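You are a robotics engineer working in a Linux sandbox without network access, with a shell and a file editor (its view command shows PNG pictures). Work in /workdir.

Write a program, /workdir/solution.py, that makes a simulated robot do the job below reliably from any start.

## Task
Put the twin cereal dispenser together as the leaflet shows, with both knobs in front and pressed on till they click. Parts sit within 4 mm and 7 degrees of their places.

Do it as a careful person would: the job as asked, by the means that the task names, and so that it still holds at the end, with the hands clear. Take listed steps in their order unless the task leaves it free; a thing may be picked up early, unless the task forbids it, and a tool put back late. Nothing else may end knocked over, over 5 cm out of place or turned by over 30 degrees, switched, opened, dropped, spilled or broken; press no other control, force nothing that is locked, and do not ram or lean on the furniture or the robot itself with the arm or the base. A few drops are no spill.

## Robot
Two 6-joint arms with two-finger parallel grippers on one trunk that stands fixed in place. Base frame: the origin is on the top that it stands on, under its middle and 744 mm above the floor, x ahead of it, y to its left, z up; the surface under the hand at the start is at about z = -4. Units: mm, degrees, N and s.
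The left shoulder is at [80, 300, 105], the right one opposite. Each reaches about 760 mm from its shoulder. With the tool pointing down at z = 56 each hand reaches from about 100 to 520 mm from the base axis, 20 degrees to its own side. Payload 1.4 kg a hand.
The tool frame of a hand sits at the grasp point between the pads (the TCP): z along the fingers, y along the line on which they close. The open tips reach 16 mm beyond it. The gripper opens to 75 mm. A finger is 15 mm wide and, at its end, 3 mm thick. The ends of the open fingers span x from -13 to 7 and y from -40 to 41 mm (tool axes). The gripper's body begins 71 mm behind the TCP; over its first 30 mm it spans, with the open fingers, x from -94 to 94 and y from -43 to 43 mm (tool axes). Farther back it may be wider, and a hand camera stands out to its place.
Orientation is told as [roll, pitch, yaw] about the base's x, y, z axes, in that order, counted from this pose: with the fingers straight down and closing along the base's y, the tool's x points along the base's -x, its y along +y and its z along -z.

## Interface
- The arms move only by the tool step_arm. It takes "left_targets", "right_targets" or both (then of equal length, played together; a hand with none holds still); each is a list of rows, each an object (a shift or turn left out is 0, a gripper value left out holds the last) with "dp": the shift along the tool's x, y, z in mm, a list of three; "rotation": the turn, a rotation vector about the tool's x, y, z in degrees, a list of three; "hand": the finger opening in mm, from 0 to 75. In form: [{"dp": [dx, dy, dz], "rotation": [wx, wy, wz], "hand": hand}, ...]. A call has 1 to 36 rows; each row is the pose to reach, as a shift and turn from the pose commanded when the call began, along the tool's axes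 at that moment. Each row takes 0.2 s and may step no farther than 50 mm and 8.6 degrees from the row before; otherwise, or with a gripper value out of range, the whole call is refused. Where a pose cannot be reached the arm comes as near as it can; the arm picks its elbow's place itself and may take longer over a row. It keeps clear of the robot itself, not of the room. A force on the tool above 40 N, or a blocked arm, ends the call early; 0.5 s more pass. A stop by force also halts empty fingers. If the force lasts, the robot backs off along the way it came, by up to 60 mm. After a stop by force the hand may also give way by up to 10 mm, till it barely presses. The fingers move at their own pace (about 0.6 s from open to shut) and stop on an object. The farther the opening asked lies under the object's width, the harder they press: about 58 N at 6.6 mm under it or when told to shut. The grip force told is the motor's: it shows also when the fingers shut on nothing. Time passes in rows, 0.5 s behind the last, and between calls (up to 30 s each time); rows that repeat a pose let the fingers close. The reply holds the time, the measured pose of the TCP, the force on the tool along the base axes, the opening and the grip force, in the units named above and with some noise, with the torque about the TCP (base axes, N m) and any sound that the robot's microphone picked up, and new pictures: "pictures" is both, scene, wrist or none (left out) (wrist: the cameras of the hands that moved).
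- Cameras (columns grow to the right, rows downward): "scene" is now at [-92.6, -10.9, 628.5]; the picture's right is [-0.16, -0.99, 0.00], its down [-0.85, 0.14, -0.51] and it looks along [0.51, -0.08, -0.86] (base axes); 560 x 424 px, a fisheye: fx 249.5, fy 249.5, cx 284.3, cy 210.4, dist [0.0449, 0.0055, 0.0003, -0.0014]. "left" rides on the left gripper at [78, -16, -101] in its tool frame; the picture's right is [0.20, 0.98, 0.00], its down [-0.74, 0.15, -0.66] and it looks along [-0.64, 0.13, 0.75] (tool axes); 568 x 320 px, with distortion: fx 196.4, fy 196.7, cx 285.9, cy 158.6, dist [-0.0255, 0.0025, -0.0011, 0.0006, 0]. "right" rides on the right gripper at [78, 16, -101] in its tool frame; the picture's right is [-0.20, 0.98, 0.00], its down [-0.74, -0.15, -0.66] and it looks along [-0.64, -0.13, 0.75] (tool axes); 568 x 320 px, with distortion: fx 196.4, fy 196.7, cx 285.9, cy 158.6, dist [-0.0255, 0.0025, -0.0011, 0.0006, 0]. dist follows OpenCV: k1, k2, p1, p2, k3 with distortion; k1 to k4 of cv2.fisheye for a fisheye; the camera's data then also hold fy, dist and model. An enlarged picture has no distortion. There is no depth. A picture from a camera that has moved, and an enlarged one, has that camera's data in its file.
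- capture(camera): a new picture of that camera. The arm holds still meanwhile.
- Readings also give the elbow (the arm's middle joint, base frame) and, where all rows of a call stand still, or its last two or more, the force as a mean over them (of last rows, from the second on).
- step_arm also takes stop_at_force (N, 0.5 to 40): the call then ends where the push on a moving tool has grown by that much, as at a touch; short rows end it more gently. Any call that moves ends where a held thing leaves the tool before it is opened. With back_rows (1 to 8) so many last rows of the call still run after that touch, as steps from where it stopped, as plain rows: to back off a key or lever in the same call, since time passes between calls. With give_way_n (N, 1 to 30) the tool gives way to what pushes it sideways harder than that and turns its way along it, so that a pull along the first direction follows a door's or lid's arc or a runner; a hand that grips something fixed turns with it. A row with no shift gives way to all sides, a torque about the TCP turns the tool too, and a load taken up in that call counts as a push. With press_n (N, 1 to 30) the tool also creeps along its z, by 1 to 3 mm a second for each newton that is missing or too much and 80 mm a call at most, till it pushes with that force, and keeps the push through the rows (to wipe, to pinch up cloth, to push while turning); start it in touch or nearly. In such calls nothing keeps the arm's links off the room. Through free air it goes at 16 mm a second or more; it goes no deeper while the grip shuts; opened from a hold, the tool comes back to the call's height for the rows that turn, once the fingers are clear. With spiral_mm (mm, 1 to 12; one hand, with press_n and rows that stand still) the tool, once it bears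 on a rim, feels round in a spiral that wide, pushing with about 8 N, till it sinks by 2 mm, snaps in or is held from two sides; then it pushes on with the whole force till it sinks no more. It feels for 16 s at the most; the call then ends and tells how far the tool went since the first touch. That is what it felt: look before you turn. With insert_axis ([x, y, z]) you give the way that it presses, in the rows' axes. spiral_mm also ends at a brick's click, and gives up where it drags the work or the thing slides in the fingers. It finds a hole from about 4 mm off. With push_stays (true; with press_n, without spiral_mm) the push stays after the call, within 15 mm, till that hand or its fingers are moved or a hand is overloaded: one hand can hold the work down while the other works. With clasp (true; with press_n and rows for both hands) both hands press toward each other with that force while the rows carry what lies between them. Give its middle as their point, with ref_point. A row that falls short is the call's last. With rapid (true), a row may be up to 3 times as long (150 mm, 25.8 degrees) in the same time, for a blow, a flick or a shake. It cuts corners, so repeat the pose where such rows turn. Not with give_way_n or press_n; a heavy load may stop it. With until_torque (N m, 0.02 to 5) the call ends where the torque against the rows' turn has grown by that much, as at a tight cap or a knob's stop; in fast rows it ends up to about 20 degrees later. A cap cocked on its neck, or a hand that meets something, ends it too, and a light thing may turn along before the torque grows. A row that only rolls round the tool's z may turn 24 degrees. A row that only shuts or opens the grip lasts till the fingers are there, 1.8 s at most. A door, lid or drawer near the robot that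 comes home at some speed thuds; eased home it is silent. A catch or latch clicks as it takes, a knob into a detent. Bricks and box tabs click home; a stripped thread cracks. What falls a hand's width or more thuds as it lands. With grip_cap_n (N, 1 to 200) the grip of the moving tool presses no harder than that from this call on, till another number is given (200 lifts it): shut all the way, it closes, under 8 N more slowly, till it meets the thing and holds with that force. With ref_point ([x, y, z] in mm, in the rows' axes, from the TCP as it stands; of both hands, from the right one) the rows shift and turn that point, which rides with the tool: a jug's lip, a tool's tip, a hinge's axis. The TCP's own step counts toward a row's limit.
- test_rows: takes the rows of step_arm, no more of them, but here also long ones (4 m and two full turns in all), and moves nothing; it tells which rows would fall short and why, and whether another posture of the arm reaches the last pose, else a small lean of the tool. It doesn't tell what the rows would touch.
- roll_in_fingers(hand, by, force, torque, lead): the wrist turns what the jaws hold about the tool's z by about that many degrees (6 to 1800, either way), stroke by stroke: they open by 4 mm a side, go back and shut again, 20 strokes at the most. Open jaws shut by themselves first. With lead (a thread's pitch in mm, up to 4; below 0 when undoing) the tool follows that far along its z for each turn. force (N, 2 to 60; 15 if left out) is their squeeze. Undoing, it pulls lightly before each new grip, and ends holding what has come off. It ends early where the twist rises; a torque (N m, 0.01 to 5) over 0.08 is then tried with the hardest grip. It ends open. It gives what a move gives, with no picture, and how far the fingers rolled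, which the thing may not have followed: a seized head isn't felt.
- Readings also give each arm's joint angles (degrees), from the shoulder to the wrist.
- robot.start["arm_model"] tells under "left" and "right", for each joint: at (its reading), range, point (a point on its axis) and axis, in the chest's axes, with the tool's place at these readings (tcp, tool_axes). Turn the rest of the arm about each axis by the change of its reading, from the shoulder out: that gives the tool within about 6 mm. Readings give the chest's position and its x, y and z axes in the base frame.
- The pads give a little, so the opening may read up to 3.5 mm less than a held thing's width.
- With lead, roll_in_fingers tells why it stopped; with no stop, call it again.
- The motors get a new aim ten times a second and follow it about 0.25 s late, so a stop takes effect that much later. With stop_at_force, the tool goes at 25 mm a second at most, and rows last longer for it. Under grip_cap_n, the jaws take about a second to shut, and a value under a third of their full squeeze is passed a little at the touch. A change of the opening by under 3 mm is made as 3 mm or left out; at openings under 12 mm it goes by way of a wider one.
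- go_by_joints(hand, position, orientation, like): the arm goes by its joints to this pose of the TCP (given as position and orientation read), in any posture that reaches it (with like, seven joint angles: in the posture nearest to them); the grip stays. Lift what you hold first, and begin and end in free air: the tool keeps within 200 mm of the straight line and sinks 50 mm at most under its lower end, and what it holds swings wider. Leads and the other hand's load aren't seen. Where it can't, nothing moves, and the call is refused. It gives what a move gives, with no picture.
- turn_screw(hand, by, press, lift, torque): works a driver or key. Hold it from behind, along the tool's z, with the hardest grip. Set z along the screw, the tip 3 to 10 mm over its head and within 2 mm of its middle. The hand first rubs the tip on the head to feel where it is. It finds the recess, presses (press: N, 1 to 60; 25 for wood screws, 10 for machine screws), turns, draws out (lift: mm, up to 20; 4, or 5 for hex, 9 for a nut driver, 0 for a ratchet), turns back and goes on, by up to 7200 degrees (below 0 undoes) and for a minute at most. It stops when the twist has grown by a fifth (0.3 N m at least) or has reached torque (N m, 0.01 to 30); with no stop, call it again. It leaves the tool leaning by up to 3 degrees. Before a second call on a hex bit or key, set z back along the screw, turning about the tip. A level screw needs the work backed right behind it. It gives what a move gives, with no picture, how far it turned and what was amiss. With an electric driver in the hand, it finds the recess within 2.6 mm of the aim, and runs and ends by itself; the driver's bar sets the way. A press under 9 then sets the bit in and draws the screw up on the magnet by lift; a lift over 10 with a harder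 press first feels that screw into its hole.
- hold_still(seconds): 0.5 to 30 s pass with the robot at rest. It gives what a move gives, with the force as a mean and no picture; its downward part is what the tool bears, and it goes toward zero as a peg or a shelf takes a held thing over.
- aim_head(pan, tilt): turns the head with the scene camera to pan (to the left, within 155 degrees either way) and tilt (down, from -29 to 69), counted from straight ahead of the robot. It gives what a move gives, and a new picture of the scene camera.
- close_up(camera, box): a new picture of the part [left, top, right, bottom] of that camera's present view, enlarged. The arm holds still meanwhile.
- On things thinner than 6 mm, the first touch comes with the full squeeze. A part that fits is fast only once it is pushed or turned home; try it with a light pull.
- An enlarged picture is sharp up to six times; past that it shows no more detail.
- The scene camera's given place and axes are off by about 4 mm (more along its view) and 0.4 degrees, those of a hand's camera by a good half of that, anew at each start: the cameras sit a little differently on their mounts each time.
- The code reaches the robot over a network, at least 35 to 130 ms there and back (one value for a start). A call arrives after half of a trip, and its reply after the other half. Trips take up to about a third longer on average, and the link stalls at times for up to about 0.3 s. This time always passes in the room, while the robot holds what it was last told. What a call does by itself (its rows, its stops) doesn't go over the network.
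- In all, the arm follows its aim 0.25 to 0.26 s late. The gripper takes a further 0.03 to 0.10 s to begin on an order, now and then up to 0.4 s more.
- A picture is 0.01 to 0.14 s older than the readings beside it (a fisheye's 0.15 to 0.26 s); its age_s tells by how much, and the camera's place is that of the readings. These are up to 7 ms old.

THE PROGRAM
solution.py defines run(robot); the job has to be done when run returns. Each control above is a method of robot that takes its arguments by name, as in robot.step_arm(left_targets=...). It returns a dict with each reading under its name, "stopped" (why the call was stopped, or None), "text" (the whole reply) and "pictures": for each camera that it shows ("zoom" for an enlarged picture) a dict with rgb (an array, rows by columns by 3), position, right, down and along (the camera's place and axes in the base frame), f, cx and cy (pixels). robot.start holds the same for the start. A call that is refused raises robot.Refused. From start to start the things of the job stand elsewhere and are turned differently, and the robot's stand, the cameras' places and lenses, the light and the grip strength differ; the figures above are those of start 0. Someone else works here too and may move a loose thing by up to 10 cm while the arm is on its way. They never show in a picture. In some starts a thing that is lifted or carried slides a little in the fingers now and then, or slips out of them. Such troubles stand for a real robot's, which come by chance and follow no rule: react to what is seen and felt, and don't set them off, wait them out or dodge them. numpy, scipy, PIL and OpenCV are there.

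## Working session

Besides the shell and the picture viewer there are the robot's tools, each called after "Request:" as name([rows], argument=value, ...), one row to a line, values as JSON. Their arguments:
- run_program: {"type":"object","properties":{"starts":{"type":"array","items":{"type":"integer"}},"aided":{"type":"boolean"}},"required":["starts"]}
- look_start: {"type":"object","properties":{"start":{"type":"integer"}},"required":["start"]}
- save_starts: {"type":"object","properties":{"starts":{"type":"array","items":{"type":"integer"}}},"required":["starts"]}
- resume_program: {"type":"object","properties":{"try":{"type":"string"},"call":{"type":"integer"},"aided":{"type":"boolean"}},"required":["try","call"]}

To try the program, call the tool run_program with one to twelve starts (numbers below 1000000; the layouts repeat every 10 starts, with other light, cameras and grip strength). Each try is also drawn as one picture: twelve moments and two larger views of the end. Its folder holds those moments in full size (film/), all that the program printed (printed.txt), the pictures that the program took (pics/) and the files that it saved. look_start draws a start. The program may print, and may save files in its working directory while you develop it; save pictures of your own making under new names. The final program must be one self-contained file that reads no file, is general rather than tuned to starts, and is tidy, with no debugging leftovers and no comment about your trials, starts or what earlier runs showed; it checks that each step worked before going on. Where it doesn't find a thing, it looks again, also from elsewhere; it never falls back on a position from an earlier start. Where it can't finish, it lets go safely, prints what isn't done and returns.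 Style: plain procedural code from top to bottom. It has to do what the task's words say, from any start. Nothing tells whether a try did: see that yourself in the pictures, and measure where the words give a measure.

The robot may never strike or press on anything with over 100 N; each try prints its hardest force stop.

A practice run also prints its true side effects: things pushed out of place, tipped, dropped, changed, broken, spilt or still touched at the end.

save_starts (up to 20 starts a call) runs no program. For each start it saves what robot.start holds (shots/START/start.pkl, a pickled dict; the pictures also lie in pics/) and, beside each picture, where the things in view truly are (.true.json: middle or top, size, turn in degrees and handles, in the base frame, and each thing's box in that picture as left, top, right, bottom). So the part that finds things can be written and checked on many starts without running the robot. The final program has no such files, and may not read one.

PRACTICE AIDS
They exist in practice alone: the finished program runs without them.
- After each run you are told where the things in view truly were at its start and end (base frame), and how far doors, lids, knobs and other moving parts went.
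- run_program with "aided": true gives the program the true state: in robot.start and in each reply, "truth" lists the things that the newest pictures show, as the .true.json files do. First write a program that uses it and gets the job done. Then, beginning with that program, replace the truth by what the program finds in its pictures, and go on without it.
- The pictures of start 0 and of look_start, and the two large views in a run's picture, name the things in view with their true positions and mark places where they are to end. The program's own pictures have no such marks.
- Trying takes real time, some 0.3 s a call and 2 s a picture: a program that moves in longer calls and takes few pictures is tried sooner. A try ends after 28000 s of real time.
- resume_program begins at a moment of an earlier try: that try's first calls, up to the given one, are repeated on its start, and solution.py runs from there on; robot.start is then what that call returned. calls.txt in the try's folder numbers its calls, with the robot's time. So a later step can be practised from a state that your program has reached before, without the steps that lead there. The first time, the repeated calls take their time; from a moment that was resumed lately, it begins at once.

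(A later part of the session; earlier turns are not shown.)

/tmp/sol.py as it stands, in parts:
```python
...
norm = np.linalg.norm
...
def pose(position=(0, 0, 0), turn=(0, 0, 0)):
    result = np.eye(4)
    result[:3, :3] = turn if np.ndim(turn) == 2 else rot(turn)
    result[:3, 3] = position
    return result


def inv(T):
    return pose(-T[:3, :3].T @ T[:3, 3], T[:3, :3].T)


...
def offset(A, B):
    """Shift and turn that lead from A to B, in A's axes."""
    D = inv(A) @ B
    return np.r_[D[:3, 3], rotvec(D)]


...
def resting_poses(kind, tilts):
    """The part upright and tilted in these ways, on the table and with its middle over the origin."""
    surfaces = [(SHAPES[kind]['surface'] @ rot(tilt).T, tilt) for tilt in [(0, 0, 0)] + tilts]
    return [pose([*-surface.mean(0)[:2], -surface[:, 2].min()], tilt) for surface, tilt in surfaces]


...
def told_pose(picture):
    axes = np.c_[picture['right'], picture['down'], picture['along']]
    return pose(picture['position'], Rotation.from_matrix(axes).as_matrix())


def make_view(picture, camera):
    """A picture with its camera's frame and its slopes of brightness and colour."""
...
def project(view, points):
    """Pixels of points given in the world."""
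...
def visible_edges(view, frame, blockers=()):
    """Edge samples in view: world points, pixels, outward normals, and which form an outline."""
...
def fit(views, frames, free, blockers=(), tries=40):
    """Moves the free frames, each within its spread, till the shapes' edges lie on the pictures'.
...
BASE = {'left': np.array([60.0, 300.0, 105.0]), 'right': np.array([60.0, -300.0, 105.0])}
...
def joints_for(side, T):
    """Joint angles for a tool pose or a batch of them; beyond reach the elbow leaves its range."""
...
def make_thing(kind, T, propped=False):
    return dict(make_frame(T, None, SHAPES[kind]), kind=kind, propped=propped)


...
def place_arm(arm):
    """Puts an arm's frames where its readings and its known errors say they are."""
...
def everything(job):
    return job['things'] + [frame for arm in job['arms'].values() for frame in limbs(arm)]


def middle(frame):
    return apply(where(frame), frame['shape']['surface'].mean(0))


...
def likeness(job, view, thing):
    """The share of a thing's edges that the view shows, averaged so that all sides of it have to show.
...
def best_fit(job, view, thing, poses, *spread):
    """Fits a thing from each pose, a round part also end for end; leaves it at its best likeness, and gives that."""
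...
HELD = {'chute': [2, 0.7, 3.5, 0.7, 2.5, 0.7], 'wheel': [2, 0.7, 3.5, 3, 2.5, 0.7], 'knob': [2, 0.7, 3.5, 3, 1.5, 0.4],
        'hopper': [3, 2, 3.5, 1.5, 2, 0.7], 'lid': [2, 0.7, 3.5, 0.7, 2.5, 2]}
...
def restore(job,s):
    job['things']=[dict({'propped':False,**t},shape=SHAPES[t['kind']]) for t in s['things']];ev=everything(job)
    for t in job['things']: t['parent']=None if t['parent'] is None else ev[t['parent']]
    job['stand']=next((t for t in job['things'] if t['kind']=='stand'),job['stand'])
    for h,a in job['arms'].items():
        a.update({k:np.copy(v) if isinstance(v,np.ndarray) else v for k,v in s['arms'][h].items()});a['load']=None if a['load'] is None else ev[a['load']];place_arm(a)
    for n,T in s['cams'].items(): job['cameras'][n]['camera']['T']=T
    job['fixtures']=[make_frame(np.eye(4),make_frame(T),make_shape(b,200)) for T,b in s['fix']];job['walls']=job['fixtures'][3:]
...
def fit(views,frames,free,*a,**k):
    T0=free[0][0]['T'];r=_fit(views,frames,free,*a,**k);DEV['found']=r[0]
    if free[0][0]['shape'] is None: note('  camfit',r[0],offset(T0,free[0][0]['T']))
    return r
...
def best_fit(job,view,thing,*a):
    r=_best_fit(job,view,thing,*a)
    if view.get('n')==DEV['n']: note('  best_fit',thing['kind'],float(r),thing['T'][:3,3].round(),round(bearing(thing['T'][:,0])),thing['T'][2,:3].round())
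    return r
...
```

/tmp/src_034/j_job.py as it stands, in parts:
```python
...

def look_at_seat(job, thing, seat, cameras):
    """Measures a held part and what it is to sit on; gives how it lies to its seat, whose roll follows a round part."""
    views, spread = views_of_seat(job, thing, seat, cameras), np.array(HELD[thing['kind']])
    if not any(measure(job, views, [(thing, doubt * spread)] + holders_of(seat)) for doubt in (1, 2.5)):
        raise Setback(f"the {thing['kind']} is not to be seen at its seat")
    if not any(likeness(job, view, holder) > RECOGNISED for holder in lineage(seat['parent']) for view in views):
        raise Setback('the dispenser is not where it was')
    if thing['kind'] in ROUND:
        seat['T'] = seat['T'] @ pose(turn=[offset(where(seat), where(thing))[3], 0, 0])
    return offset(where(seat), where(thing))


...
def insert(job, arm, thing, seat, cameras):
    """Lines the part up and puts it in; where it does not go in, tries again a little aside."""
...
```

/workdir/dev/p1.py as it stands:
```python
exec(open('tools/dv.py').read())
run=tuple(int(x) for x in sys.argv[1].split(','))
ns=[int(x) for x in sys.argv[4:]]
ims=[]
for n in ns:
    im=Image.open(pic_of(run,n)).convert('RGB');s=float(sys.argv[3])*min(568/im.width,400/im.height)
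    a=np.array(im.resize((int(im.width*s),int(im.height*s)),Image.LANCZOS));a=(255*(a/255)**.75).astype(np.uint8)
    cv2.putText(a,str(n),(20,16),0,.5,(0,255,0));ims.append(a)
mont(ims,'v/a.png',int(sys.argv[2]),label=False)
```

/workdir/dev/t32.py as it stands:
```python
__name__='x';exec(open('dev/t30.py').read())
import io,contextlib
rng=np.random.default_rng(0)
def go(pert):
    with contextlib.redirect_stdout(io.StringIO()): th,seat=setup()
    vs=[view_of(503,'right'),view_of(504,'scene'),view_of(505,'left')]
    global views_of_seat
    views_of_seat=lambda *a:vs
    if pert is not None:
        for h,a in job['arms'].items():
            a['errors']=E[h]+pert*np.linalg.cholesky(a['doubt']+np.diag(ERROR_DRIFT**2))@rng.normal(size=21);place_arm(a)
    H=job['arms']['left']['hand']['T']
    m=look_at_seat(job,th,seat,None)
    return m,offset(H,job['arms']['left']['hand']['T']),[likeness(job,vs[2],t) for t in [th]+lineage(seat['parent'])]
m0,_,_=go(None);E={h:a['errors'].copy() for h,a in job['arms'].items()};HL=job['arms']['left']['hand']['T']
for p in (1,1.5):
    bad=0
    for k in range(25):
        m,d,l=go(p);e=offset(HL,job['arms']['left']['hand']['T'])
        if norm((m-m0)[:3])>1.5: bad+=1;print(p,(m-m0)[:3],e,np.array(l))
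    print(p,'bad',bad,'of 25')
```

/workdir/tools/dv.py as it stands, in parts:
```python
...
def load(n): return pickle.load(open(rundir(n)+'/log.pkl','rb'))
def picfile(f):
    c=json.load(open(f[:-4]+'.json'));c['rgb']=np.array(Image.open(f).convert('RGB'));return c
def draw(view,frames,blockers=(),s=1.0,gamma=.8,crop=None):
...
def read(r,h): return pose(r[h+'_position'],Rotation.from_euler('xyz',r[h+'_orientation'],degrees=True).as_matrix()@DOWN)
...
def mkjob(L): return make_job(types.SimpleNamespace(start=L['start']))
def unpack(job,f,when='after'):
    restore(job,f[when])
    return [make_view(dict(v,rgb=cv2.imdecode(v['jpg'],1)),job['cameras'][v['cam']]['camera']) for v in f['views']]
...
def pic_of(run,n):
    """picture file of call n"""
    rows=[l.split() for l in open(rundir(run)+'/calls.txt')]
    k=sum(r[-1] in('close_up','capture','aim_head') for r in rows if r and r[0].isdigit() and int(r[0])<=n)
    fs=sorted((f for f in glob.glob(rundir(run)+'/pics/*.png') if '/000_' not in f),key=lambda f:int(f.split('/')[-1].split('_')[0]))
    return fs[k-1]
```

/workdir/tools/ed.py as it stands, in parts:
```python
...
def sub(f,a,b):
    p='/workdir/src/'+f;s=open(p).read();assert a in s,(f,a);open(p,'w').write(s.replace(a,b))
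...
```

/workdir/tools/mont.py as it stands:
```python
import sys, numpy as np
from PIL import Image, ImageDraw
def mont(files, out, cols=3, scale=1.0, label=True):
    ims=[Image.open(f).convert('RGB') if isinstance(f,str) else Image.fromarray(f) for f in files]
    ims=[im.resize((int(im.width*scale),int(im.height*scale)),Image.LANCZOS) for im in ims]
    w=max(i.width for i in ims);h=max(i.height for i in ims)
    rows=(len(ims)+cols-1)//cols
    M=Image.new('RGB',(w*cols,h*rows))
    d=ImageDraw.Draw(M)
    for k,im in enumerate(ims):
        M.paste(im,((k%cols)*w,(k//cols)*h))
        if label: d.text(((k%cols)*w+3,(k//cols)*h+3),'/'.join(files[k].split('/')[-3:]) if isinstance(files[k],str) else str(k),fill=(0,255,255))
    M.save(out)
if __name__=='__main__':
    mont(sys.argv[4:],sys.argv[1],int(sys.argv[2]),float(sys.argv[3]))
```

```bash
cd /workdir; cat > dev/t33.py <<'E'
exec(open('tools/dv.py').read())
import os
out=[]
for d in sys.argv[2:]:
    if not os.path.exists(d+'/log.pkl'): continue
    L=pickle.load(open(d+'/log.pkl','rb'));job=mkjob(L)
    for f in L['fits']:
        if len(f['views'])<2 or len(f['subjects'])<2 or not f['ok'] or f['subjects'][0][0] is None: continue
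        if f['after']['things'][f['subjects'][0][0]]['kind']=='stand': continue
        vs=unpack(job,f);th=job['things'][f['subjects'][0][0]];T0=th['T']
        l0=[likeness(job,v,th) for v in vs];cnt=[len(visible_edges(v,th,everything(job))[0]) for v in vs]
        hold=[[likeness(job,v,job['things'][i]) for v in vs] for i,_ in f['subjects'][1:]]
        s0=fit(vs,[th],[(th,np.zeros(6))],everything(job),0)[0][0]
        s1=fit(vs,[th],[(th,2*np.array(HELD[th['kind']]))],everything(job),150)[0][0]
        l1=[likeness(job,v,th) for v in vs]
        out.append((d[5:],f['n'],th['kind'],offset(T0,th['T']),s0,s1,l0,l1,cnt,hold))
pickle.dump(out,open(sys.argv[1],'wb'))
E
export OMP_NUM_THREADS=1 OPENBLAS_NUM_THREADS=1; time (python3 dev/t33.py /tmp/a.pkl runs/028_* runs/036_start{418,518,528} & python3 dev/t33.py /tmp/b.pkl runs/025_* runs/036_start{538,548}; wait)
python3 - <<'E'
import pickle,numpy as np
np.set_printoptions(precision=2,suppress=True,linewidth=200)
O=pickle.load(open('/tmp/a.pkl','rb'))+pickle.load(open('/tmp/b.pkl','rb'))
for k in('chute','wheel','knob','hopper','lid'):
    o=[x for x in O if x[2]==k];d=np.array([np.linalg.norm(x[3][:3]) for x in o]);a=np.array([np.linalg.norm(x[3][4 if k in('wheel','knob') else 3:]) for x in o])
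    print(k,len(o),np.percentile(d,[50,90,99,100]),np.percentile(a,[50,90,99,100]),'watcher like',np.percentile([x[6][-1] for x in o if len(x[6])==3],[0,1,5,50]),'no watcher',sum(len(x[6])<3 for x in o))
for x in O:
    if np.linalg.norm(x[3][:3])>1.3: print(x[0],x[1],x[2],x[3].round(1),'%.2f>%.2f'%x[4:6],np.array(x[6]),np.array(x[7]),x[8])
E
```

```text
chute 217 [0.03 0.08 0.19 3.54] [0.03 0.08 0.24 1.17] watcher like [0.26 0.45 0.46 0.55] no watcher 0
wheel 209 [0.03 0.1  0.78 6.74] [0.03 0.1  1.31 2.17] watcher like [0.15 0.25 0.31 0.59] no watcher 0
knob 272 [0.12 0.74 6.8  7.42] [0.32 0.96 2.44 3.5 ] watcher like [0.22 0.26 0.28 0.51] no watcher 12
hopper 163 [0.04 0.08 0.12 0.16] [0.02 0.04 0.09 0.09] watcher like [0.34 0.37 0.41 0.5 ] no watcher 0
lid 159 [0.02 0.06 0.97 2.26] [0.01 0.03 0.21 0.24] watcher like [0.44 0.46 0.49 0.58] no watcher 0
028_start231 283 chute [ 0.2  0.5 -3.5  0.4  1.1  0.2] 0.37>0.39 [0.4  0.37 0.26] [0.39 0.29 0.46] [274, 264, 280]
028_start232 2975 lid [-0.4  2.2  0.   0.1  0.1  0.2] 0.58>0.59 [0.48 0.35 0.48] [0.49 0.4  0.57] [192, 226, 236]
028_start232 2981 lid [-0.5  2.  -0.   0.1  0.2 -0.1] 0.59>0.61 [0.48 0.36 0.44] [0.56 0.41 0.62] [192, 226, 234]
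028_start237 448 knob [ 5.4  0.1 -0.4  0.8 -0.9  0.1] 0.38>0.46 [0.43 0.   0.27] [0.39 0.   0.47] [131, 0, 45]
028_start244 533 knob [ 0.7 -1.  -0.6  2.9  2.3 -0.7] 0.42>0.44 [0.34 0.   0.54] [0.38 0.   0.51] [120, 0, 88]
036_start418 282 knob [-0.2  1.4 -0.9 -0.9 -0.2 -0.3] 0.48>0.50 [0.36 0.   0.57] [0.42 0.   0.57] [125, 0, 114]
025_start221 483 wheel [-6.7 -0.2  0.8 -0.1 -2.1 -0.6] 0.58>0.43 [0.54 0.53 0.4 ] [0.31 0.28 0.32] [52, 24, 62]
025_start225 597 knob [ 5.1 -0.1  0.1  1.3 -0.3  0.5] 0.35>0.44 [0.45 0.   0.27] [0.44 0.   0.45] [127, 0, 88]
025_start225 602 knob [ 6.5  0.5 -0.   0.2 -0.9  0.4] 0.38>0.41 [0.5  0.   0.26] [0.42 0.   0.43] [123, 0, 82]
025_start225 606 knob [ 6.5  0.8 -0.6 -1.4 -0.4  0.4] 0.32>0.43 [0.43 0.   0.25] [0.4 0.  0.5] [122, 0, 65]
025_start225 611 knob [ 6.4  0.7 -0.5 -0.5 -0.9  0.3] 0.33>0.42 [0.4  0.   0.28] [0.38 0.   0.49] [122, 0, 66]
025_start225 615 knob [ 6.3  0.3 -0.3 -0.5 -2.   0.5] 0.34>0.42 [0.39 0.   0.32] [0.33 0.   0.56] [122, 0, 66]
025_start226 398 knob [ 3.7 -0.1  0.  -0.2 -1.4 -0.7] 0.32>0.48 [0.44 0.   0.34] [0.38 0.   0.6 ] [123, 0, 118]
025_start228 325 knob [-0.2  1.7 -0.6 -1.   0.   0.1] 0.45>0.44 [0.3 0.  0.6] [0.34 0.   0.52] [123, 0, 93]
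025_start228 801 knob [-1.9 -0.3 -0.1 -0.7  0.9 -0. ] 0.32>0.49 [0.33 0.18 0.43] [0.35 0.29 0.6 ] [128, 11, 111]
025_start228 1105 knob [ 4.3 -0.6 -0.5 -1.8  1.  -0.5] 0.31>0.41 [0.47 0.23 0.32] [0.42 0.42 0.44] [111, 24, 122]
036_start538 307 knob [ 0.5  1.4 -0.4 -1.5  0.6  0.3] 0.43>0.45 [0.29 0.   0.61] [0.34 0.   0.59] [126, 0, 83]
036_start548 306 knob [ 5.6  1.  -0.5 -4.4  0.7  0.4] 0.35>0.43 [0.46 0.   0.28] [0.36 0.   0.48] [122, 0, 73]
036_start548 310 knob [ 6.7  0.6  0.   1.  -0.6  0.7] 0.35>0.42 [0.46 0.   0.26] [0.36 0.   0.46] [121, 0, 70]
036_start548 314 knob [ 6.9  1.8 -0.9 -2.2 -0.4  0.4] 0.33>0.40 [0.41 0.   0.26] [0.36 0.   0.41] [121, 0, 72]
036_start548 318 knob [ 6.7  2.  -0.7 -2.3 -0.6  0.6] 0.33>0.40 [0.43 0.   0.26] [0.35 0.   0.45] [122, 0, 73]
036_start548 322 knob [ 7.1  1.7 -1.6 -4.6  0.9  0.4] 0.32>0.40 [0.38 0.   0.27] [0.35 0.   0.46] [121, 0, 71]
036_start548 524 knob [ 0.3 -1.3 -0.8  1.8 -1.3 -0.2] 0.39>0.38 [0.4  0.   0.46] [0.4  0.   0.43] [139, 0, 80]
real	2m55.915s
user	5m38.029s
sys	0m0.879s
```

```bash
cd /workdir; cat > dev/t34.py <<'E'
exec(open('tools/dv.py').read())
ims=[]
for run,n in (((36,548),310),((25,225),602),((28,237),448)):
    L=load(run);job=mkjob(L);f=[f for f in L['fits'] if f['n']==n][-1]
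    vs=unpack(job,f);th=job['things'][f['subjects'][0][0]]
    s=1100/vs[0]['f']
    a=draw(vs[0],[th],everything(job),s=s,gamma=.7,crop=(420,420))
    c=project(vs[0],middle(th))*s;raw=draw(vs[0],[],s=s,gamma=.7)[int(c[1])-210:int(c[1])+210,int(c[0])-210:int(c[0])+210]
    fit(vs,[th],[(th,2*np.array(HELD['knob']))],everything(job),150)
    ims+=[raw,a,draw(vs[0],[th],everything(job),s=s,gamma=.7,crop=(420,420))]
mont(ims,'v/a.png',3)
E
python3 dev/t34.py; cat src/b_shapes.py
```

```text
# ---------------------------------------------------------------- shapes

def box(xs, ys, zs):
    return np.array(list(itertools.product(xs, ys, zs)), float)


def ring(radius, level, count=24):
    """A circle about z."""
    a = np.arange(count) * 2 * np.pi / count
    return np.c_[radius * np.cos(a), radius * np.sin(a), np.full(count, level)]


def rounded_square(half, corner, level):
    arc = ring(corner, level, 16)[:5] + [half - corner, half - corner, 0]
    return np.vstack(around(arc, 4))


def around(points, count, axis=(0, 0, 1)):
    return [points @ rot(np.multiply(axis, 360 * k / count)).T for k in range(count)]


def along_x(*rings):
    return np.vstack(rings)[:, [2, 0, 1]]


def depth_in(solids, points):
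    """How deep the points lie in a union of convex solids; below zero outside."""
    return np.max([-(points @ s[:, :3].T + s[:, 3]).max(-1) for s in solids], axis=0)


def surface_points(bodies, spacing):
    """Points spread over the faces of convex bodies."""
    points = []
    for corners in bodies:
        for triangle in corners[ConvexHull(corners).simplices]:
            n = int(np.ceil(1.5 * norm(triangle - np.roll(triangle, 1, 0), axis=1).max() / spacing))
            points += [np.array([i, j, n - i - j]) @ triangle / n for i in range(n + 1) for j in range(n + 1 - i)]
    points = np.vstack(list(bodies) + points)
    return points[np.unique((points / spacing).round(), axis=0, return_index=True)[1]]


def edge_samples(a, b, n1, n2, spacing):
    """Rows of point, tangent and the two faces' normals along an edge."""
    length = norm(b - a)
    count = max(1, round(length / spacing)) if length > 1.5 else 0
    return [np.r_[a + (k + 0.5) / count * (b - a), (b - a) / length, n1, n2] for k in range(count)]


def make_shape(bodies, spacing, clear=(), loops=()):
    """Convex bodies as planes, with samples along the edges of their union and along loops."""
    solids, samples = [], []
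    for corners in bodies:
        hull = ConvexHull(corners)
        solids.append(np.unique(hull.equations.round(5), axis=0))
        for (face, k), other in np.ndenumerate(hull.neighbors):
            n1, n2 = hull.equations[[face, other], :3]
            if other > face and n1 @ n2 < 0.9995:
                samples += edge_samples(*corners[np.delete(hull.simplices[face], k)], n1, n2, spacing)
    point, tangent, n1, n2 = np.split(np.array(samples), 4, axis=1)
    circle = ring(0.25, 0, 24) @ rot([0, 0, 7])
    probes = point + circle[:, :1, None] * n1 + circle[:, 1:2, None] * np.cross(tangent, n1)
    filled = (depth_in(solids, probes) > 0).sum(0)
    shared = np.sum([depth_in([s], point) > -0.05 for s in solids], axis=0) > 1
    samples = list(itertools.compress(samples, ~shared | (filled < 11)))
    for loop in loops:
        for a, b in zip(loop, np.roll(loop, 1, 0)):
            samples += edge_samples(a, b, (0, 0, 1), (0, 0, -1), spacing)
    point, tangent, n1, n2 = np.split(np.array(samples), 4, axis=1)
    return {'point': point, 'tangent': tangent, 'n1': n1, 'n2': n2, 'solids': solids, 'bodies': bodies,
            'spacing': spacing, 'corners': np.vstack(bodies), 'surface': surface_points(bodies, 4 + 2 * spacing),
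            'opaque': [k for k in range(len(bodies)) if k not in clear]}
```

View /workdir/v/a.png

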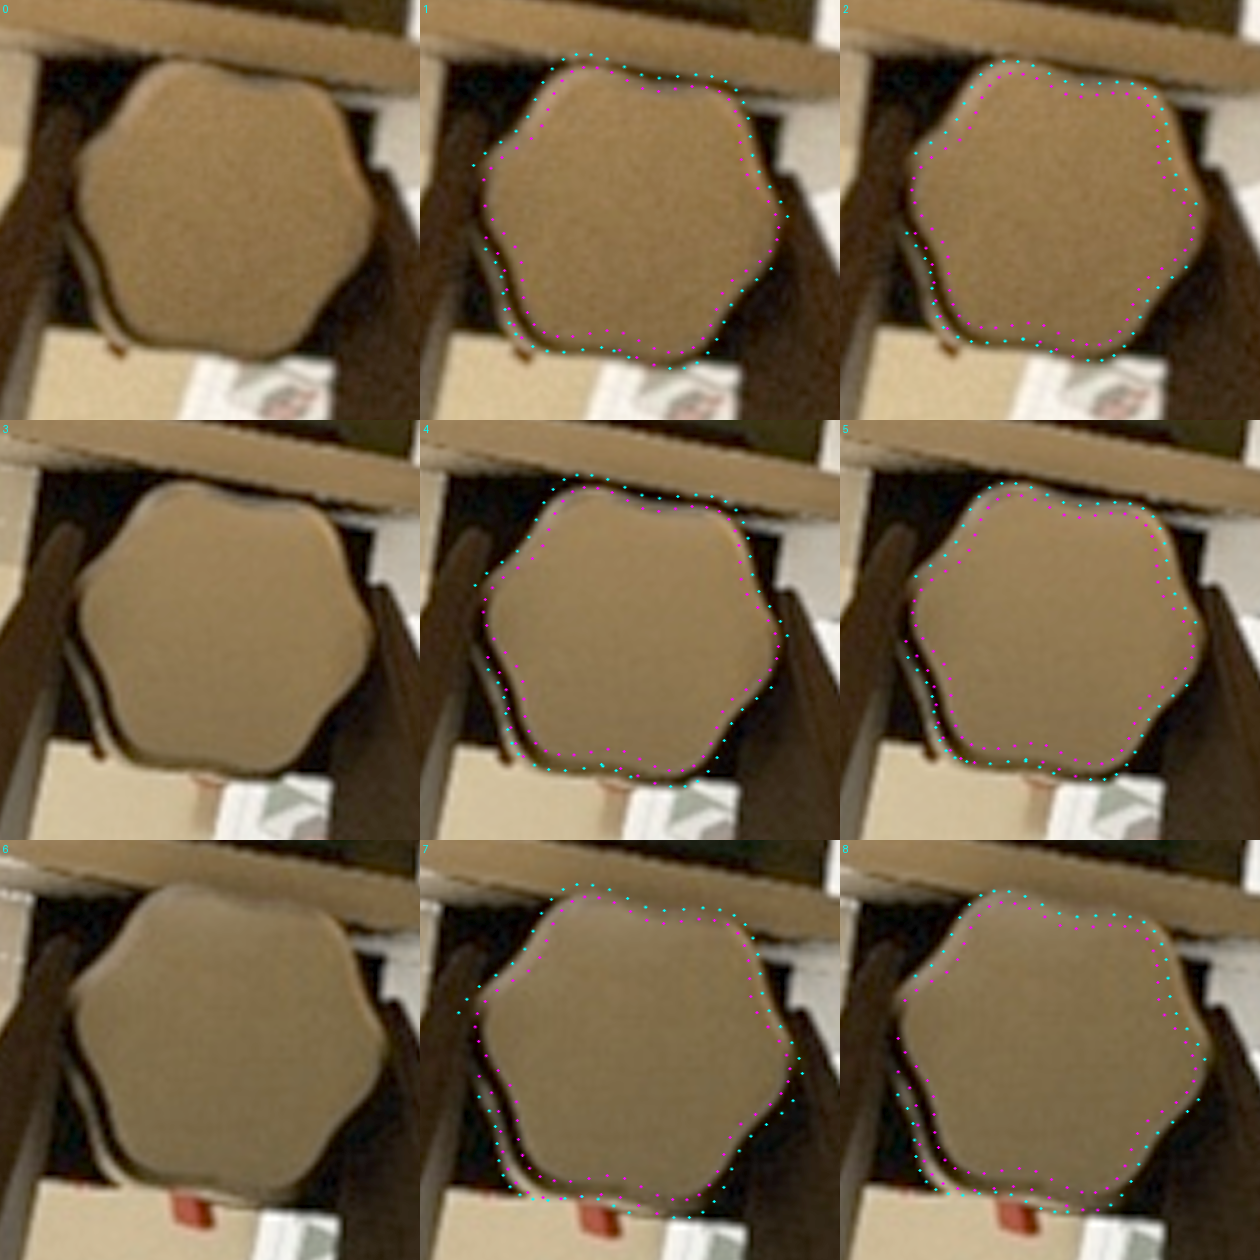

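```bash
cd /workdir; python3 - <<'E'
import sys
sys.path.insert(0,'tools')
from ed import *
sub('j_job.py','''def look_at_seat(job, thing, seat, cameras):''','''def fit_alone(job, views, thing, spread):
    """Fits a part by itself, where large things cannot outweigh it; keeps the result if it is clearly better."""
    fits = []
    for tries, handicap in ((0, 0), (150, 0.01)):
        found, _ = fit(views, [thing], [(thing, spread)], everything(job), tries)
        fits.append((found[0] - handicap, thing['T']))
    thing['T'] = max(fits, key=lambda result: result[0])[1]


def look_at_seat(job, thing, seat, cameras):''')
sub('j_job.py','''is not to be seen at its seat")
''','''is not to be seen at its seat")
    fit_alone(job, views, thing, 2 * spread)
''')
E
sed -i 's/^m0,_,_=go(None)/m0,_,_=go(None);m0[0]+=1.5;m0[1]+=.6/; s/        m,d,l=go(p);e=/        try: m,d,l=go(p)\n        except Setback as s: print(s);continue\n        e=/' dev/t32.py; python3 dev/t32.py; grep -l 'watching False' runs/02[3-8]*/notes.txt runs/036*/notes.txt; tools/n.sh 036_start508 'line_up|down|short|watching|best_fit|glide|gap|press' | awk '/CHECKPOINT knob/{c++} c>=1' | cut -c1-170 | grep -v CHECKP | head -48
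```

```text
1 [-1.65  0.03 -0.04] [ 0.72 -1.08  0.42 -0.73 -0.08  0.23] [ 0.53  0.40  0.51  0.50]
1 [-1.52  0.16 -0.01] [ 0.63 -0.98  0.49 -0.71 -0.07  0.22] [ 0.53  0.39  0.53  0.50]
1 [-1.75  0.20 -0.06] [ 0.71 -0.95  0.39 -0.71 -0.08  0.23] [ 0.53  0.40  0.53  0.50]
1 bad 3 of 25
the knob is not to be seen at its seat
1.5 [-1.52  0.22 -0.04] [ 0.61 -0.90  0.61 -0.71 -0.07  0.24] [ 0.53  0.39  0.53  0.50]
the knob is not to be seen at its seat
1.5 [-2.40  3.06 -0.08] [-0.14  2.20  1.32 -0.38 -0.01  0.31] [ 0.55  0.43  0.50  0.49]
the knob is not to be seen at its seat
1.5 bad 2 of 25
runs/024_start219/notes.txt
runs/024_start229/notes.txt
runs/025_start221/notes.txt
runs/025_start249/notes.txt
runs/028_start259/notes.txt
272 441s best_fit hopper 0.70 [477. -203. 0.] 72 [0. 0. 1.]
273 441s best_fit hopper 0.72 [508. 267. 0.] 69 [0. 0. 1.]
274 441s best_fit lid 0.61 [301. -354. 0.] 48 [0. 0. 1.]
275 441s best_fit lid 0.65 [543. 435. 0.] 86 [0. 0. 1.]
276 441s best_fit knob 0.53 [434. 475. 17.] 24 [0. 0. 1.]
277 441s best_fit knob 0.50 [247. -218. 17.] 12 [0. 0. 1.]
278 441s best_fit stand 0.61 [393. 43. 0.] -10 [0. 0. 1.]
279 441s plan knob left 13.25 45.00 [434. 475.] [349. 117. 140.]
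282 448s measure knob True 0.48 d [-0.8 0.4 0. 0. 0. -1.2] l[-5.4 1.4 0.3 1.1 -0.6 -0.5]
283 451s glide 1 [0.39 -1.42 -0.43] sag [-0.17 -0.07 -0.17 -0.2 -0.28 -0.11]
284 451s measure knob True 0.51 d [-1.3 -0. 0. 0. 0. 1.1] l[-0.1 1.5 0.5 -0.2 -0. -0.2]
286 457s glide 2 [-1.02 0.6 -0.76] sag [0.05 -0.19 -0.04 -0.37 -0.23 0.06]
287 457s measure knob True 0.52 d [-0.4 -0.4 0. 0. 0. -0.9] l[-0.5 0.1 -0.2 -0.1 0.1 0. ]
288 459s gap 0 37.20
290 461s measure knob True 0.46 d [0.2 -0.4 0.1 -0.6 -0. -0.1] l[0.5 -1.2 0.5 0.1 0. 0.1]
291 466s REPLY step_arm stopped in row 17 (left hand): the held thing left the tool; the commanded pose is now the measured one {'heard': 'thud'}
291 466s SETBACK the left arm stopped: stopped in row 17 (left hand): the held thing left the tool; the commanded pose is now the measured one
293 470s gap 12.00 12.10
297 477s best_fit hopper 0.71 [477. -203. 0.] 72 [0. 0. 1.]
298 477s best_fit hopper 0.72 [508. 267. 0.] 69 [0. 0. 1.]
299 477s best_fit lid 0.64 [301. -354. 0.] 48 [0. 0. 1.]
300 477s best_fit lid 0.64 [544. 436. 0.] 86 [0. 0. 1.]
301 477s best_fit knob 0.50 [247. -218. 17.] 12 [0. 0. 1.]
302 477s best_fit stand 0.56 [393. 44. 0.] -10 [0. 0. 1.]
305 477s best_fit knob 0.07 [124. 700. 17.] -15 [0. 0. 1.]
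305 477s best_fit knob 0.07 [124. 700. 17.] -15 [-0. -0. 1.]
305 477s best_fit knob 0.22 [94. 583. 17.] 165 [0. 0. 1.]
305 477s best_fit knob 0.23 [94. 583. 17.] 166 [-0. -0. 1.]
305 477s best_fit knob 0.24 [82. 538. 17.] 165 [0. 0. 1.]
305 477s best_fit knob 0.25 [82. 538. 17.] 165 [-0. -0. 1.]
305 477s best_fit knob 0.22 [100. 607. 17.] 165 [0. 0. 1.]
305 477s best_fit knob 0.23 [100. 607. 17.] 165 [-0. -0. 1.]
305 477s best_fit knob 0.19 [89. 198. 17.] 89 [0. 0. 1.]
305 477s best_fit knob 0.37 [91. 203. 17.] -88 [-0. -0. 1.]
305 477s best_fit knob 0.37 [537. 431. 29.] 127 [0. 0. 1.]
305 477s best_fit knob 0.43 [537. 431. 26.] 128 [-0. -0. 1.]
305 477s best_fit knob 0.21 [550. 442. 29.] 44 [0. 0. 1.]
305 477s best_fit knob 0.21 [550. 442. 29.] 44 [0. -0. 1.]
305 477s best_fit knob 0.08 [132. 709. 12.] 45 [-1. 0. 0.]
305 477s best_fit knob 0.09 [132. 709. 12.] -19 [-1. -0. 0.]
305 477s best_fit knob 0.11 [108. 620. 12.] 45 [-1. -0. 0.]
305 477s best_fit knob 0.11 [108. 619. 13.] -25 [-1. -0. 0.]
305 477s best_fit knob 0.11 [121. 667. 12.] 44 [-1. -0. 0.]
305 477s best_fit knob 0.12 [121. 667. 12.] -17 [-1. -0. 0.]
305 477s best_fit knob 0.12 [96. 571. 12.] 161 [1. 0. 0.]
305 477s best_fit knob 0.12 [95. 570. 13.] 157 [1. 0. 0.]
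305 477s best_fit knob 0.11 [87. 539. 12.] 44 [-1. -0. 0.]
305 477s best_fit knob 0.11 [87. 539. 13.] -150 [-1. 0. -0.]
```

View /workdir/runs/036_start508/film.png

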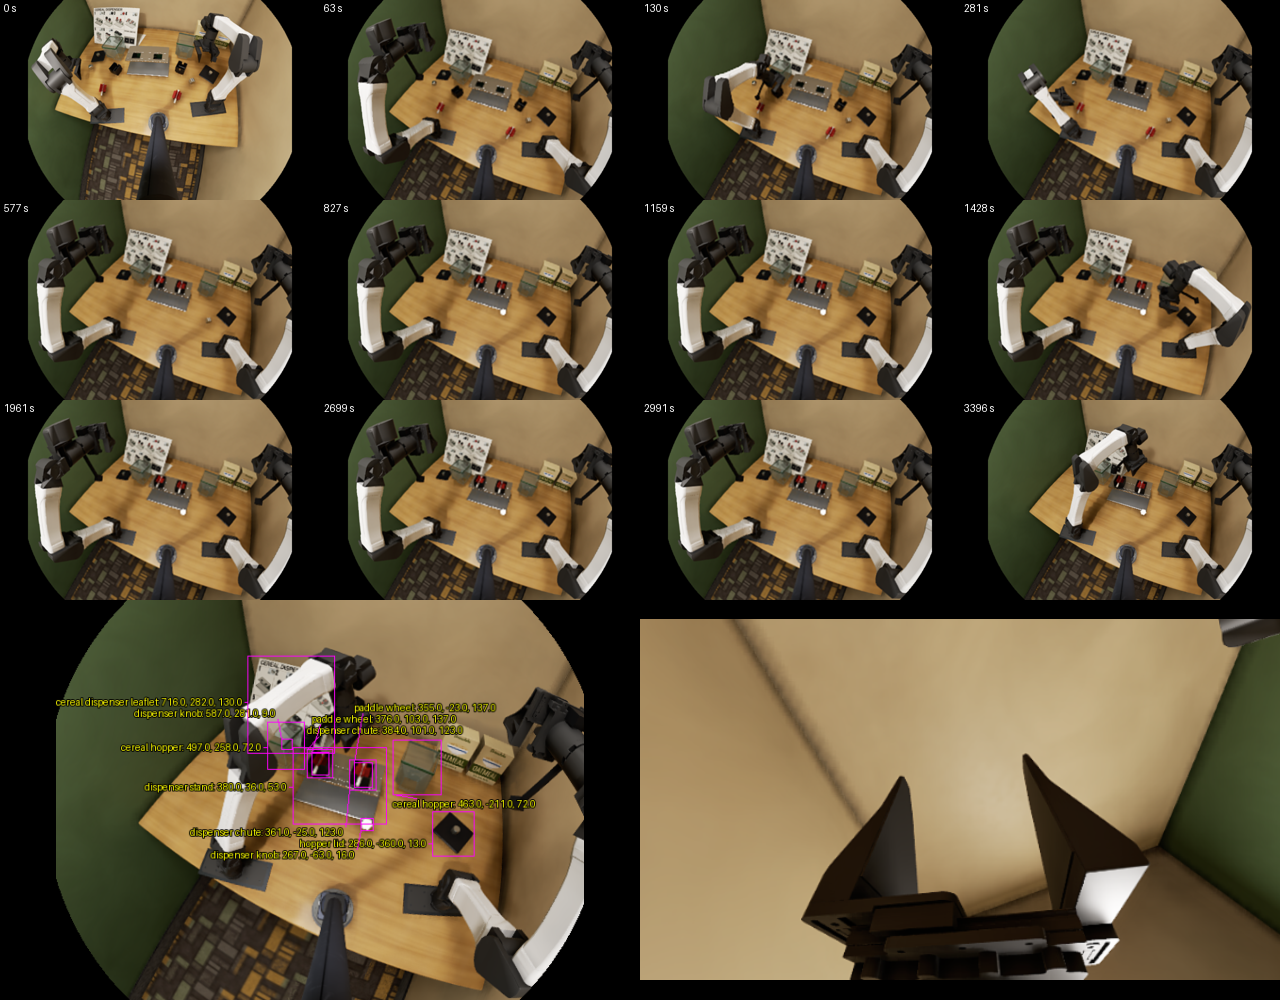

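```bash
cd /workdir; cat tools/n.sh; grep -E 'plan |SETBACK' runs/036_start508/notes.txt | sed 's/  */ /g' | cut -c1-110 | tail -34; echo; grep -E 'best_fit knob' runs/036_start508/notes.txt | sed 's/[][]/ /g; s/  */ /g' | awk '($6-278)^2+($7+58)^2<900' | sort -k5,5nr | head -12;  echo; grep -E 'best_fit knob' runs/036_start508/notes.txt | sed 's/[][]/ /g; s/  */ /g' | awk '($6-598)^2+($7-290)^2<900' | sort -k5,5nr | head -5
```

```text
#!/bin/bash
cut -c1-170 /workdir/runs/$1*/notes.txt | sed 's/  */ /g;s/\[ /[/g' | grep -v "${2:-zzzz}"
64 123s plan chute left 12.06 32.50 [368. 259.] [396. 109. 95.]
117 200s plan chute right 5.16 25.00 [ 337. -160.] [374. -19. 95.]
171 268s plan wheel left 6.45 27.50 [243. 340.] [395. 109. 140.]
223 353s plan wheel left 10.70 30.00 [ 159. -111.] [373. -18. 140.]
279 441s plan knob left 13.25 45.00 [434. 475.] [349. 117. 140.]
291 466s SETBACK the left arm stopped: stopped in row 17 (left hand): the held thing left the tool; the comman
314 477s plan knob left 5.79 22.50 [347. -63.] [350. 117. 140.]
320 533s SETBACK a knob is not where it was
412 546s plan knob right 7.23 10.00 [ 247. -218.] [ 310. -206. 17.]
424 619s SETBACK the right arm stopped: stopped in row 9 (right hand): the held thing left the tool; the comma
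447 631s plan knob right 6.22 65.00 [ 288. -194.] [350. 117. 140.]
459 698s SETBACK the right arm stopped: stopped in row 14 (right hand): the held thing left the tool; the comm
1537 782s SETBACK a knob lay so that no hand could take it
2362 922s SETBACK a knob lay so that no hand could take it
3328 1135s SETBACK a knob lay so that no hand could take it
3449 1328s plan knob right 5.10 25.00 [351. 48.] [ 260. -162. 17.]
3457 1357s SETBACK a knob is not where it was
3584 1445s plan knob right 3.15 27.50 [361. 78.] [229. -69. 17.]
3590 1472s SETBACK a knob is not where it was
4979 1588s SETBACK a knob lay so that no hand could take it
6280 1872s SETBACK a knob lay so that no hand could take it
7510 2136s SETBACK a knob lay so that no hand could take it
7649 2366s plan knob left 3.77 37.50 [408. -64.] [270. 471. 17.]
7657 2396s SETBACK a knob is not where it was
9145 2556s SETBACK a knob lay so that no hand could take it
9197 2888s plan knob left 7.48 32.50 [470. 82.] [350. 117. 140.]
9203 2902s SETBACK a knob is not where it was
10213 2986s SETBACK a knob lay so that no hand could take it
10313 3217s plan knob left 2.46 27.50 [492. 158.] [416. 412. 17.]
10323 3246s SETBACK a knob is not where it was
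10520 3363s plan knob left 5.77 20.00 [424. 39.] [409. 415. 17.]
10526 3393s SETBACK a knob is not where it was

308 477s best_fit knob 0.35 300. -66. 27. -100 0. 0. 1. 
442 631s best_fit knob 0.35 300. -67. 27. -100 0. 0. 1. 
3353 1300s best_fit knob 0.33 282. -56. 17. 85 0. 0. 1. 
9170 2794s best_fit knob 0.33 282. -59. 17. 83 0. 0. 1. 
10351 3303s best_fit knob 0.32 281. -59. 17. 87 0. 0. 1. 
3619 1532s best_fit knob 0.32 283. -58. 17. 85 0. 0. 1. 
5012 1813s best_fit knob 0.32 283. -59. 17. 86 0. 0. 1. 
5018 1813s best_fit knob 0.32 282. -63. 20. 81 0. -0. 1. 
6307 2075s best_fit knob 0.32 284. -57. 17. 80 0. 0. 1. 
3483 1417s best_fit knob 0.31 282. -59. 17. 85 0. 0. 1. 
7680 2453s best_fit knob 0.31 282. -60. 17. 86 -0. -0. 1. 
3344 1252s best_fit knob 0.30 279. -57. 12. 47 -1. 0. 0. 

9187 2863s best_fit knob 0.28 586. 308. 14. 92 -1. -0. -0. 
9187 2863s best_fit knob 0.28 588. 307. 12. 157 -1. -0. 0. 
7702 2527s best_fit knob 0.26 584. 309. 14. 156 -1. -0. 0. 
7702 2527s best_fit knob 0.24 586. 308. 12. 163 -1. -0. 0. 
```

```bash
cd /workdir; python3 dev/p1.py 36,508 3 0.75 3353 3344 9170 9187 7702 304; grep -E '^(46[0-9]|47[0-9]|48[0-9]|49[0-9]) ' runs/036_start508/notes.txt | grep 'best_fit knob' | sed 's/[][]/ /g; s/  */ /g' | awk '$5>0.36' | head -30
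```

```text
473 715s best_fit knob 0.37 537. 431. 29. 127 0. 0. 1. 
473 715s best_fit knob 0.44 537. 431. 26. 128 -0. -0. 1. 
475 715s best_fit knob 0.51 347. -63. 135. -100 0. 0. 1. 
483 760s best_fit knob 0.42 489. -19. 17. -36 0. 0. 1. 
483 760s best_fit knob 0.43 489. -19. 17. -36 0. -0. 1. 
483 760s best_fit knob 0.44 515. 18. 17. -37 0. 0. 1. 
483 760s best_fit knob 0.44 515. 18. 17. -37 0. -0. 1. 
484 760s best_fit knob 0.41 489. -20. 17. -36 0. 0. 1. 
485 760s best_fit knob 0.46 520. 21. 17. -37 0. 0. 1. 
```

View /workdir/v/a.png

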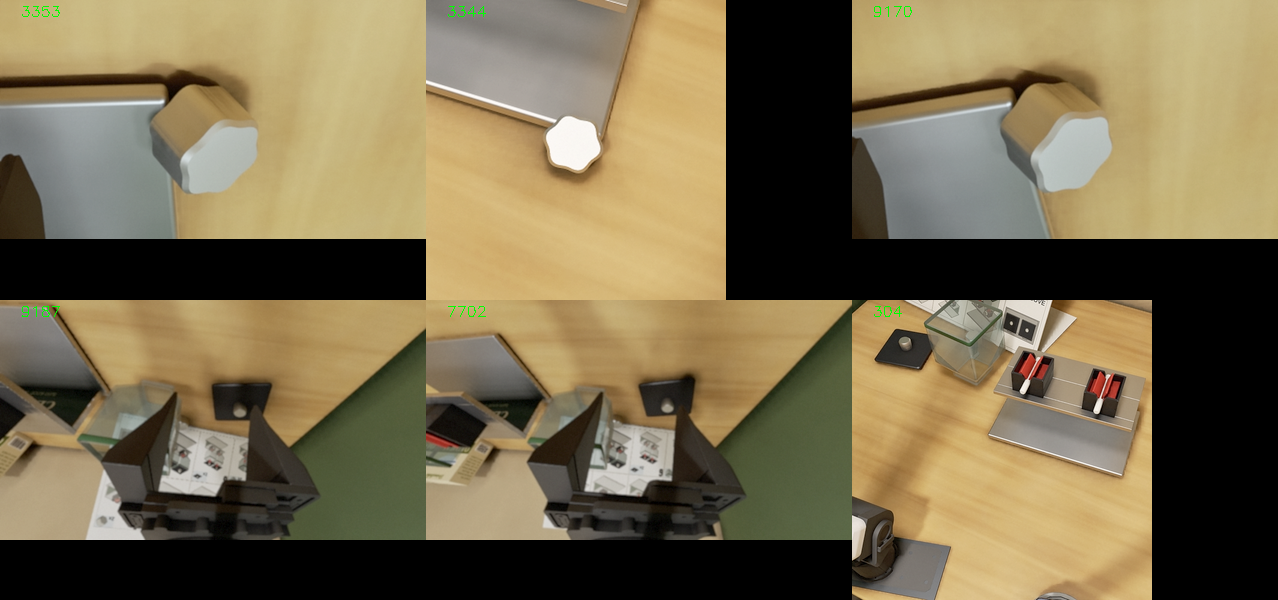

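```bash
cd /workdir; cat > dev/t35.py <<'E'
exec(open('tools/dv.py').read())
R=(36,508);L=load(R);job=mkjob(L);restore(job,L['ck'][3329])
job['things']=[t for t in job['things'] if t['kind']!='knob']
v=make_view(picfile(pic_of(R,3344)),job['cameras']['scene']['camera']);ims=[]
for tilts in ([(0,90,0)],[(0,45,0)],[(0,30,0),(0,60,0)]):
    th=make_thing('knob',np.eye(4),True);t=time.time()
    poses=[pose([281,-58,0],[0,0,h])@r for r in resting_poses('knob',tilts)[1:] for h in range(0,360,30)]
    print(tilts,best_fit(job,v,th,poses,4,6),th['T'][:3,3],th['T'][:3,0],time.time()-t)
    ims.append(draw(v,[th],everything(job),s=2.2,crop=(400,400)))
mont(ims,'v/a.png',3)
E
python3 dev/t35.py
```

```text
[(0, 90, 0)] 0.3704944839637489 [278.14 -57.92  11.95] [-0.10  0.14  0.98] 0.8501949310302734
[(0, 45, 0)] 0.34809354593244335 [280.92 -57.40  20.51] [ 0.64 -0.13 -0.75] 0.8377695083618164
[(0, 30, 0), (0, 60, 0)] 0.39257120262174666 [280.29 -58.16  18.01] [ 0.49 -0.18 -0.85] 1.6942033767700195
```

View /workdir/v/a.png

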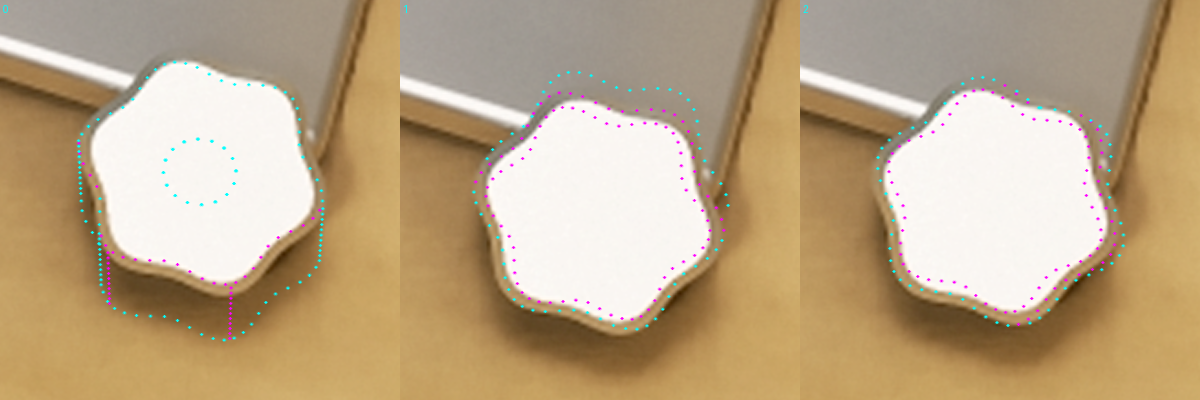

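```bash
cd /workdir; cat > dev/t35.py <<'E'
exec(open('tools/dv.py').read())
R=(36,508);L=load(R);job=mkjob(L);restore(job,L['ck'][3329])
mounts={h:mkjob(L)['cameras'][h]['camera']['T'].copy() for h in BASE}
job['things']=[t for t in job['things'] if t['kind']!='knob']
def on_table(thing, shift, turn, rise=0):
    tilt = TI * thing['propped']
    return np.kron(np.eye(2), thing['T'][:3, :3].T) @ np.diag([shift, shift, rise + 3*thing['propped'], tilt, tilt, turn])
ims=[]
for n,cam in((3344,'scene'),(3353,'right')):
  p=picfile(pic_of(R,n))
  if cam in BASE: a=job['arms'][cam];a['angles']=joints_for(cam,told_pose(p)@inv(mounts[cam]));a['gap']=75;place_arm(a)
  v=make_view(p,job['cameras'][cam]['camera'])
  for TI in (4,10):
    res=[]
    for seed in range(4):
        th=make_thing('knob',np.eye(4),True);t=time.time()
        poses=[pose([281,-58,19],r) for r in Rotation.random(40,seed).as_matrix()]
        res.append((round(best_fit(job,v,th,poses,4,6),2),th['T'][:3,0].round(2).tolist()))
    print(n,TI,res)
    ims.append(draw(v,[th],everything(job),s=2.2 if cam=='scene' else 1.5,crop=(300,300)))
mont(ims,'v/a.png',4)
E
python3 dev/t35.py | sed 's/np.float64//g'
```

```text
3344 4 [((0.37), [0.32, 0.01, -0.95]), ((0.39), [0.52, -0.0, -0.85]), ((0.38), [0.09, -0.12, -0.99]), ((0.4), [0.42, -0.12, -0.9])]
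3344 10 [((0.39), [0.51, -0.05, -0.86]), ((0.4), [0.49, -0.18, -0.85]), ((0.37), [0.93, 0.1, -0.36]), ((0.39), [0.5, -0.11, -0.86])]
3353 4 [((0.47), [-0.51, 0.03, 0.86]), ((0.57), [0.51, -0.05, -0.86]), ((0.4), [-0.64, 0.15, -0.75]), ((0.56), [0.5, -0.06, -0.86])]
3353 10 [((0.48), [0.52, -0.04, -0.85]), ((0.57), [0.51, -0.05, -0.86]), ((0.46), [0.48, 0.08, -0.88]), ((0.57), [0.51, -0.05, -0.86])]
```

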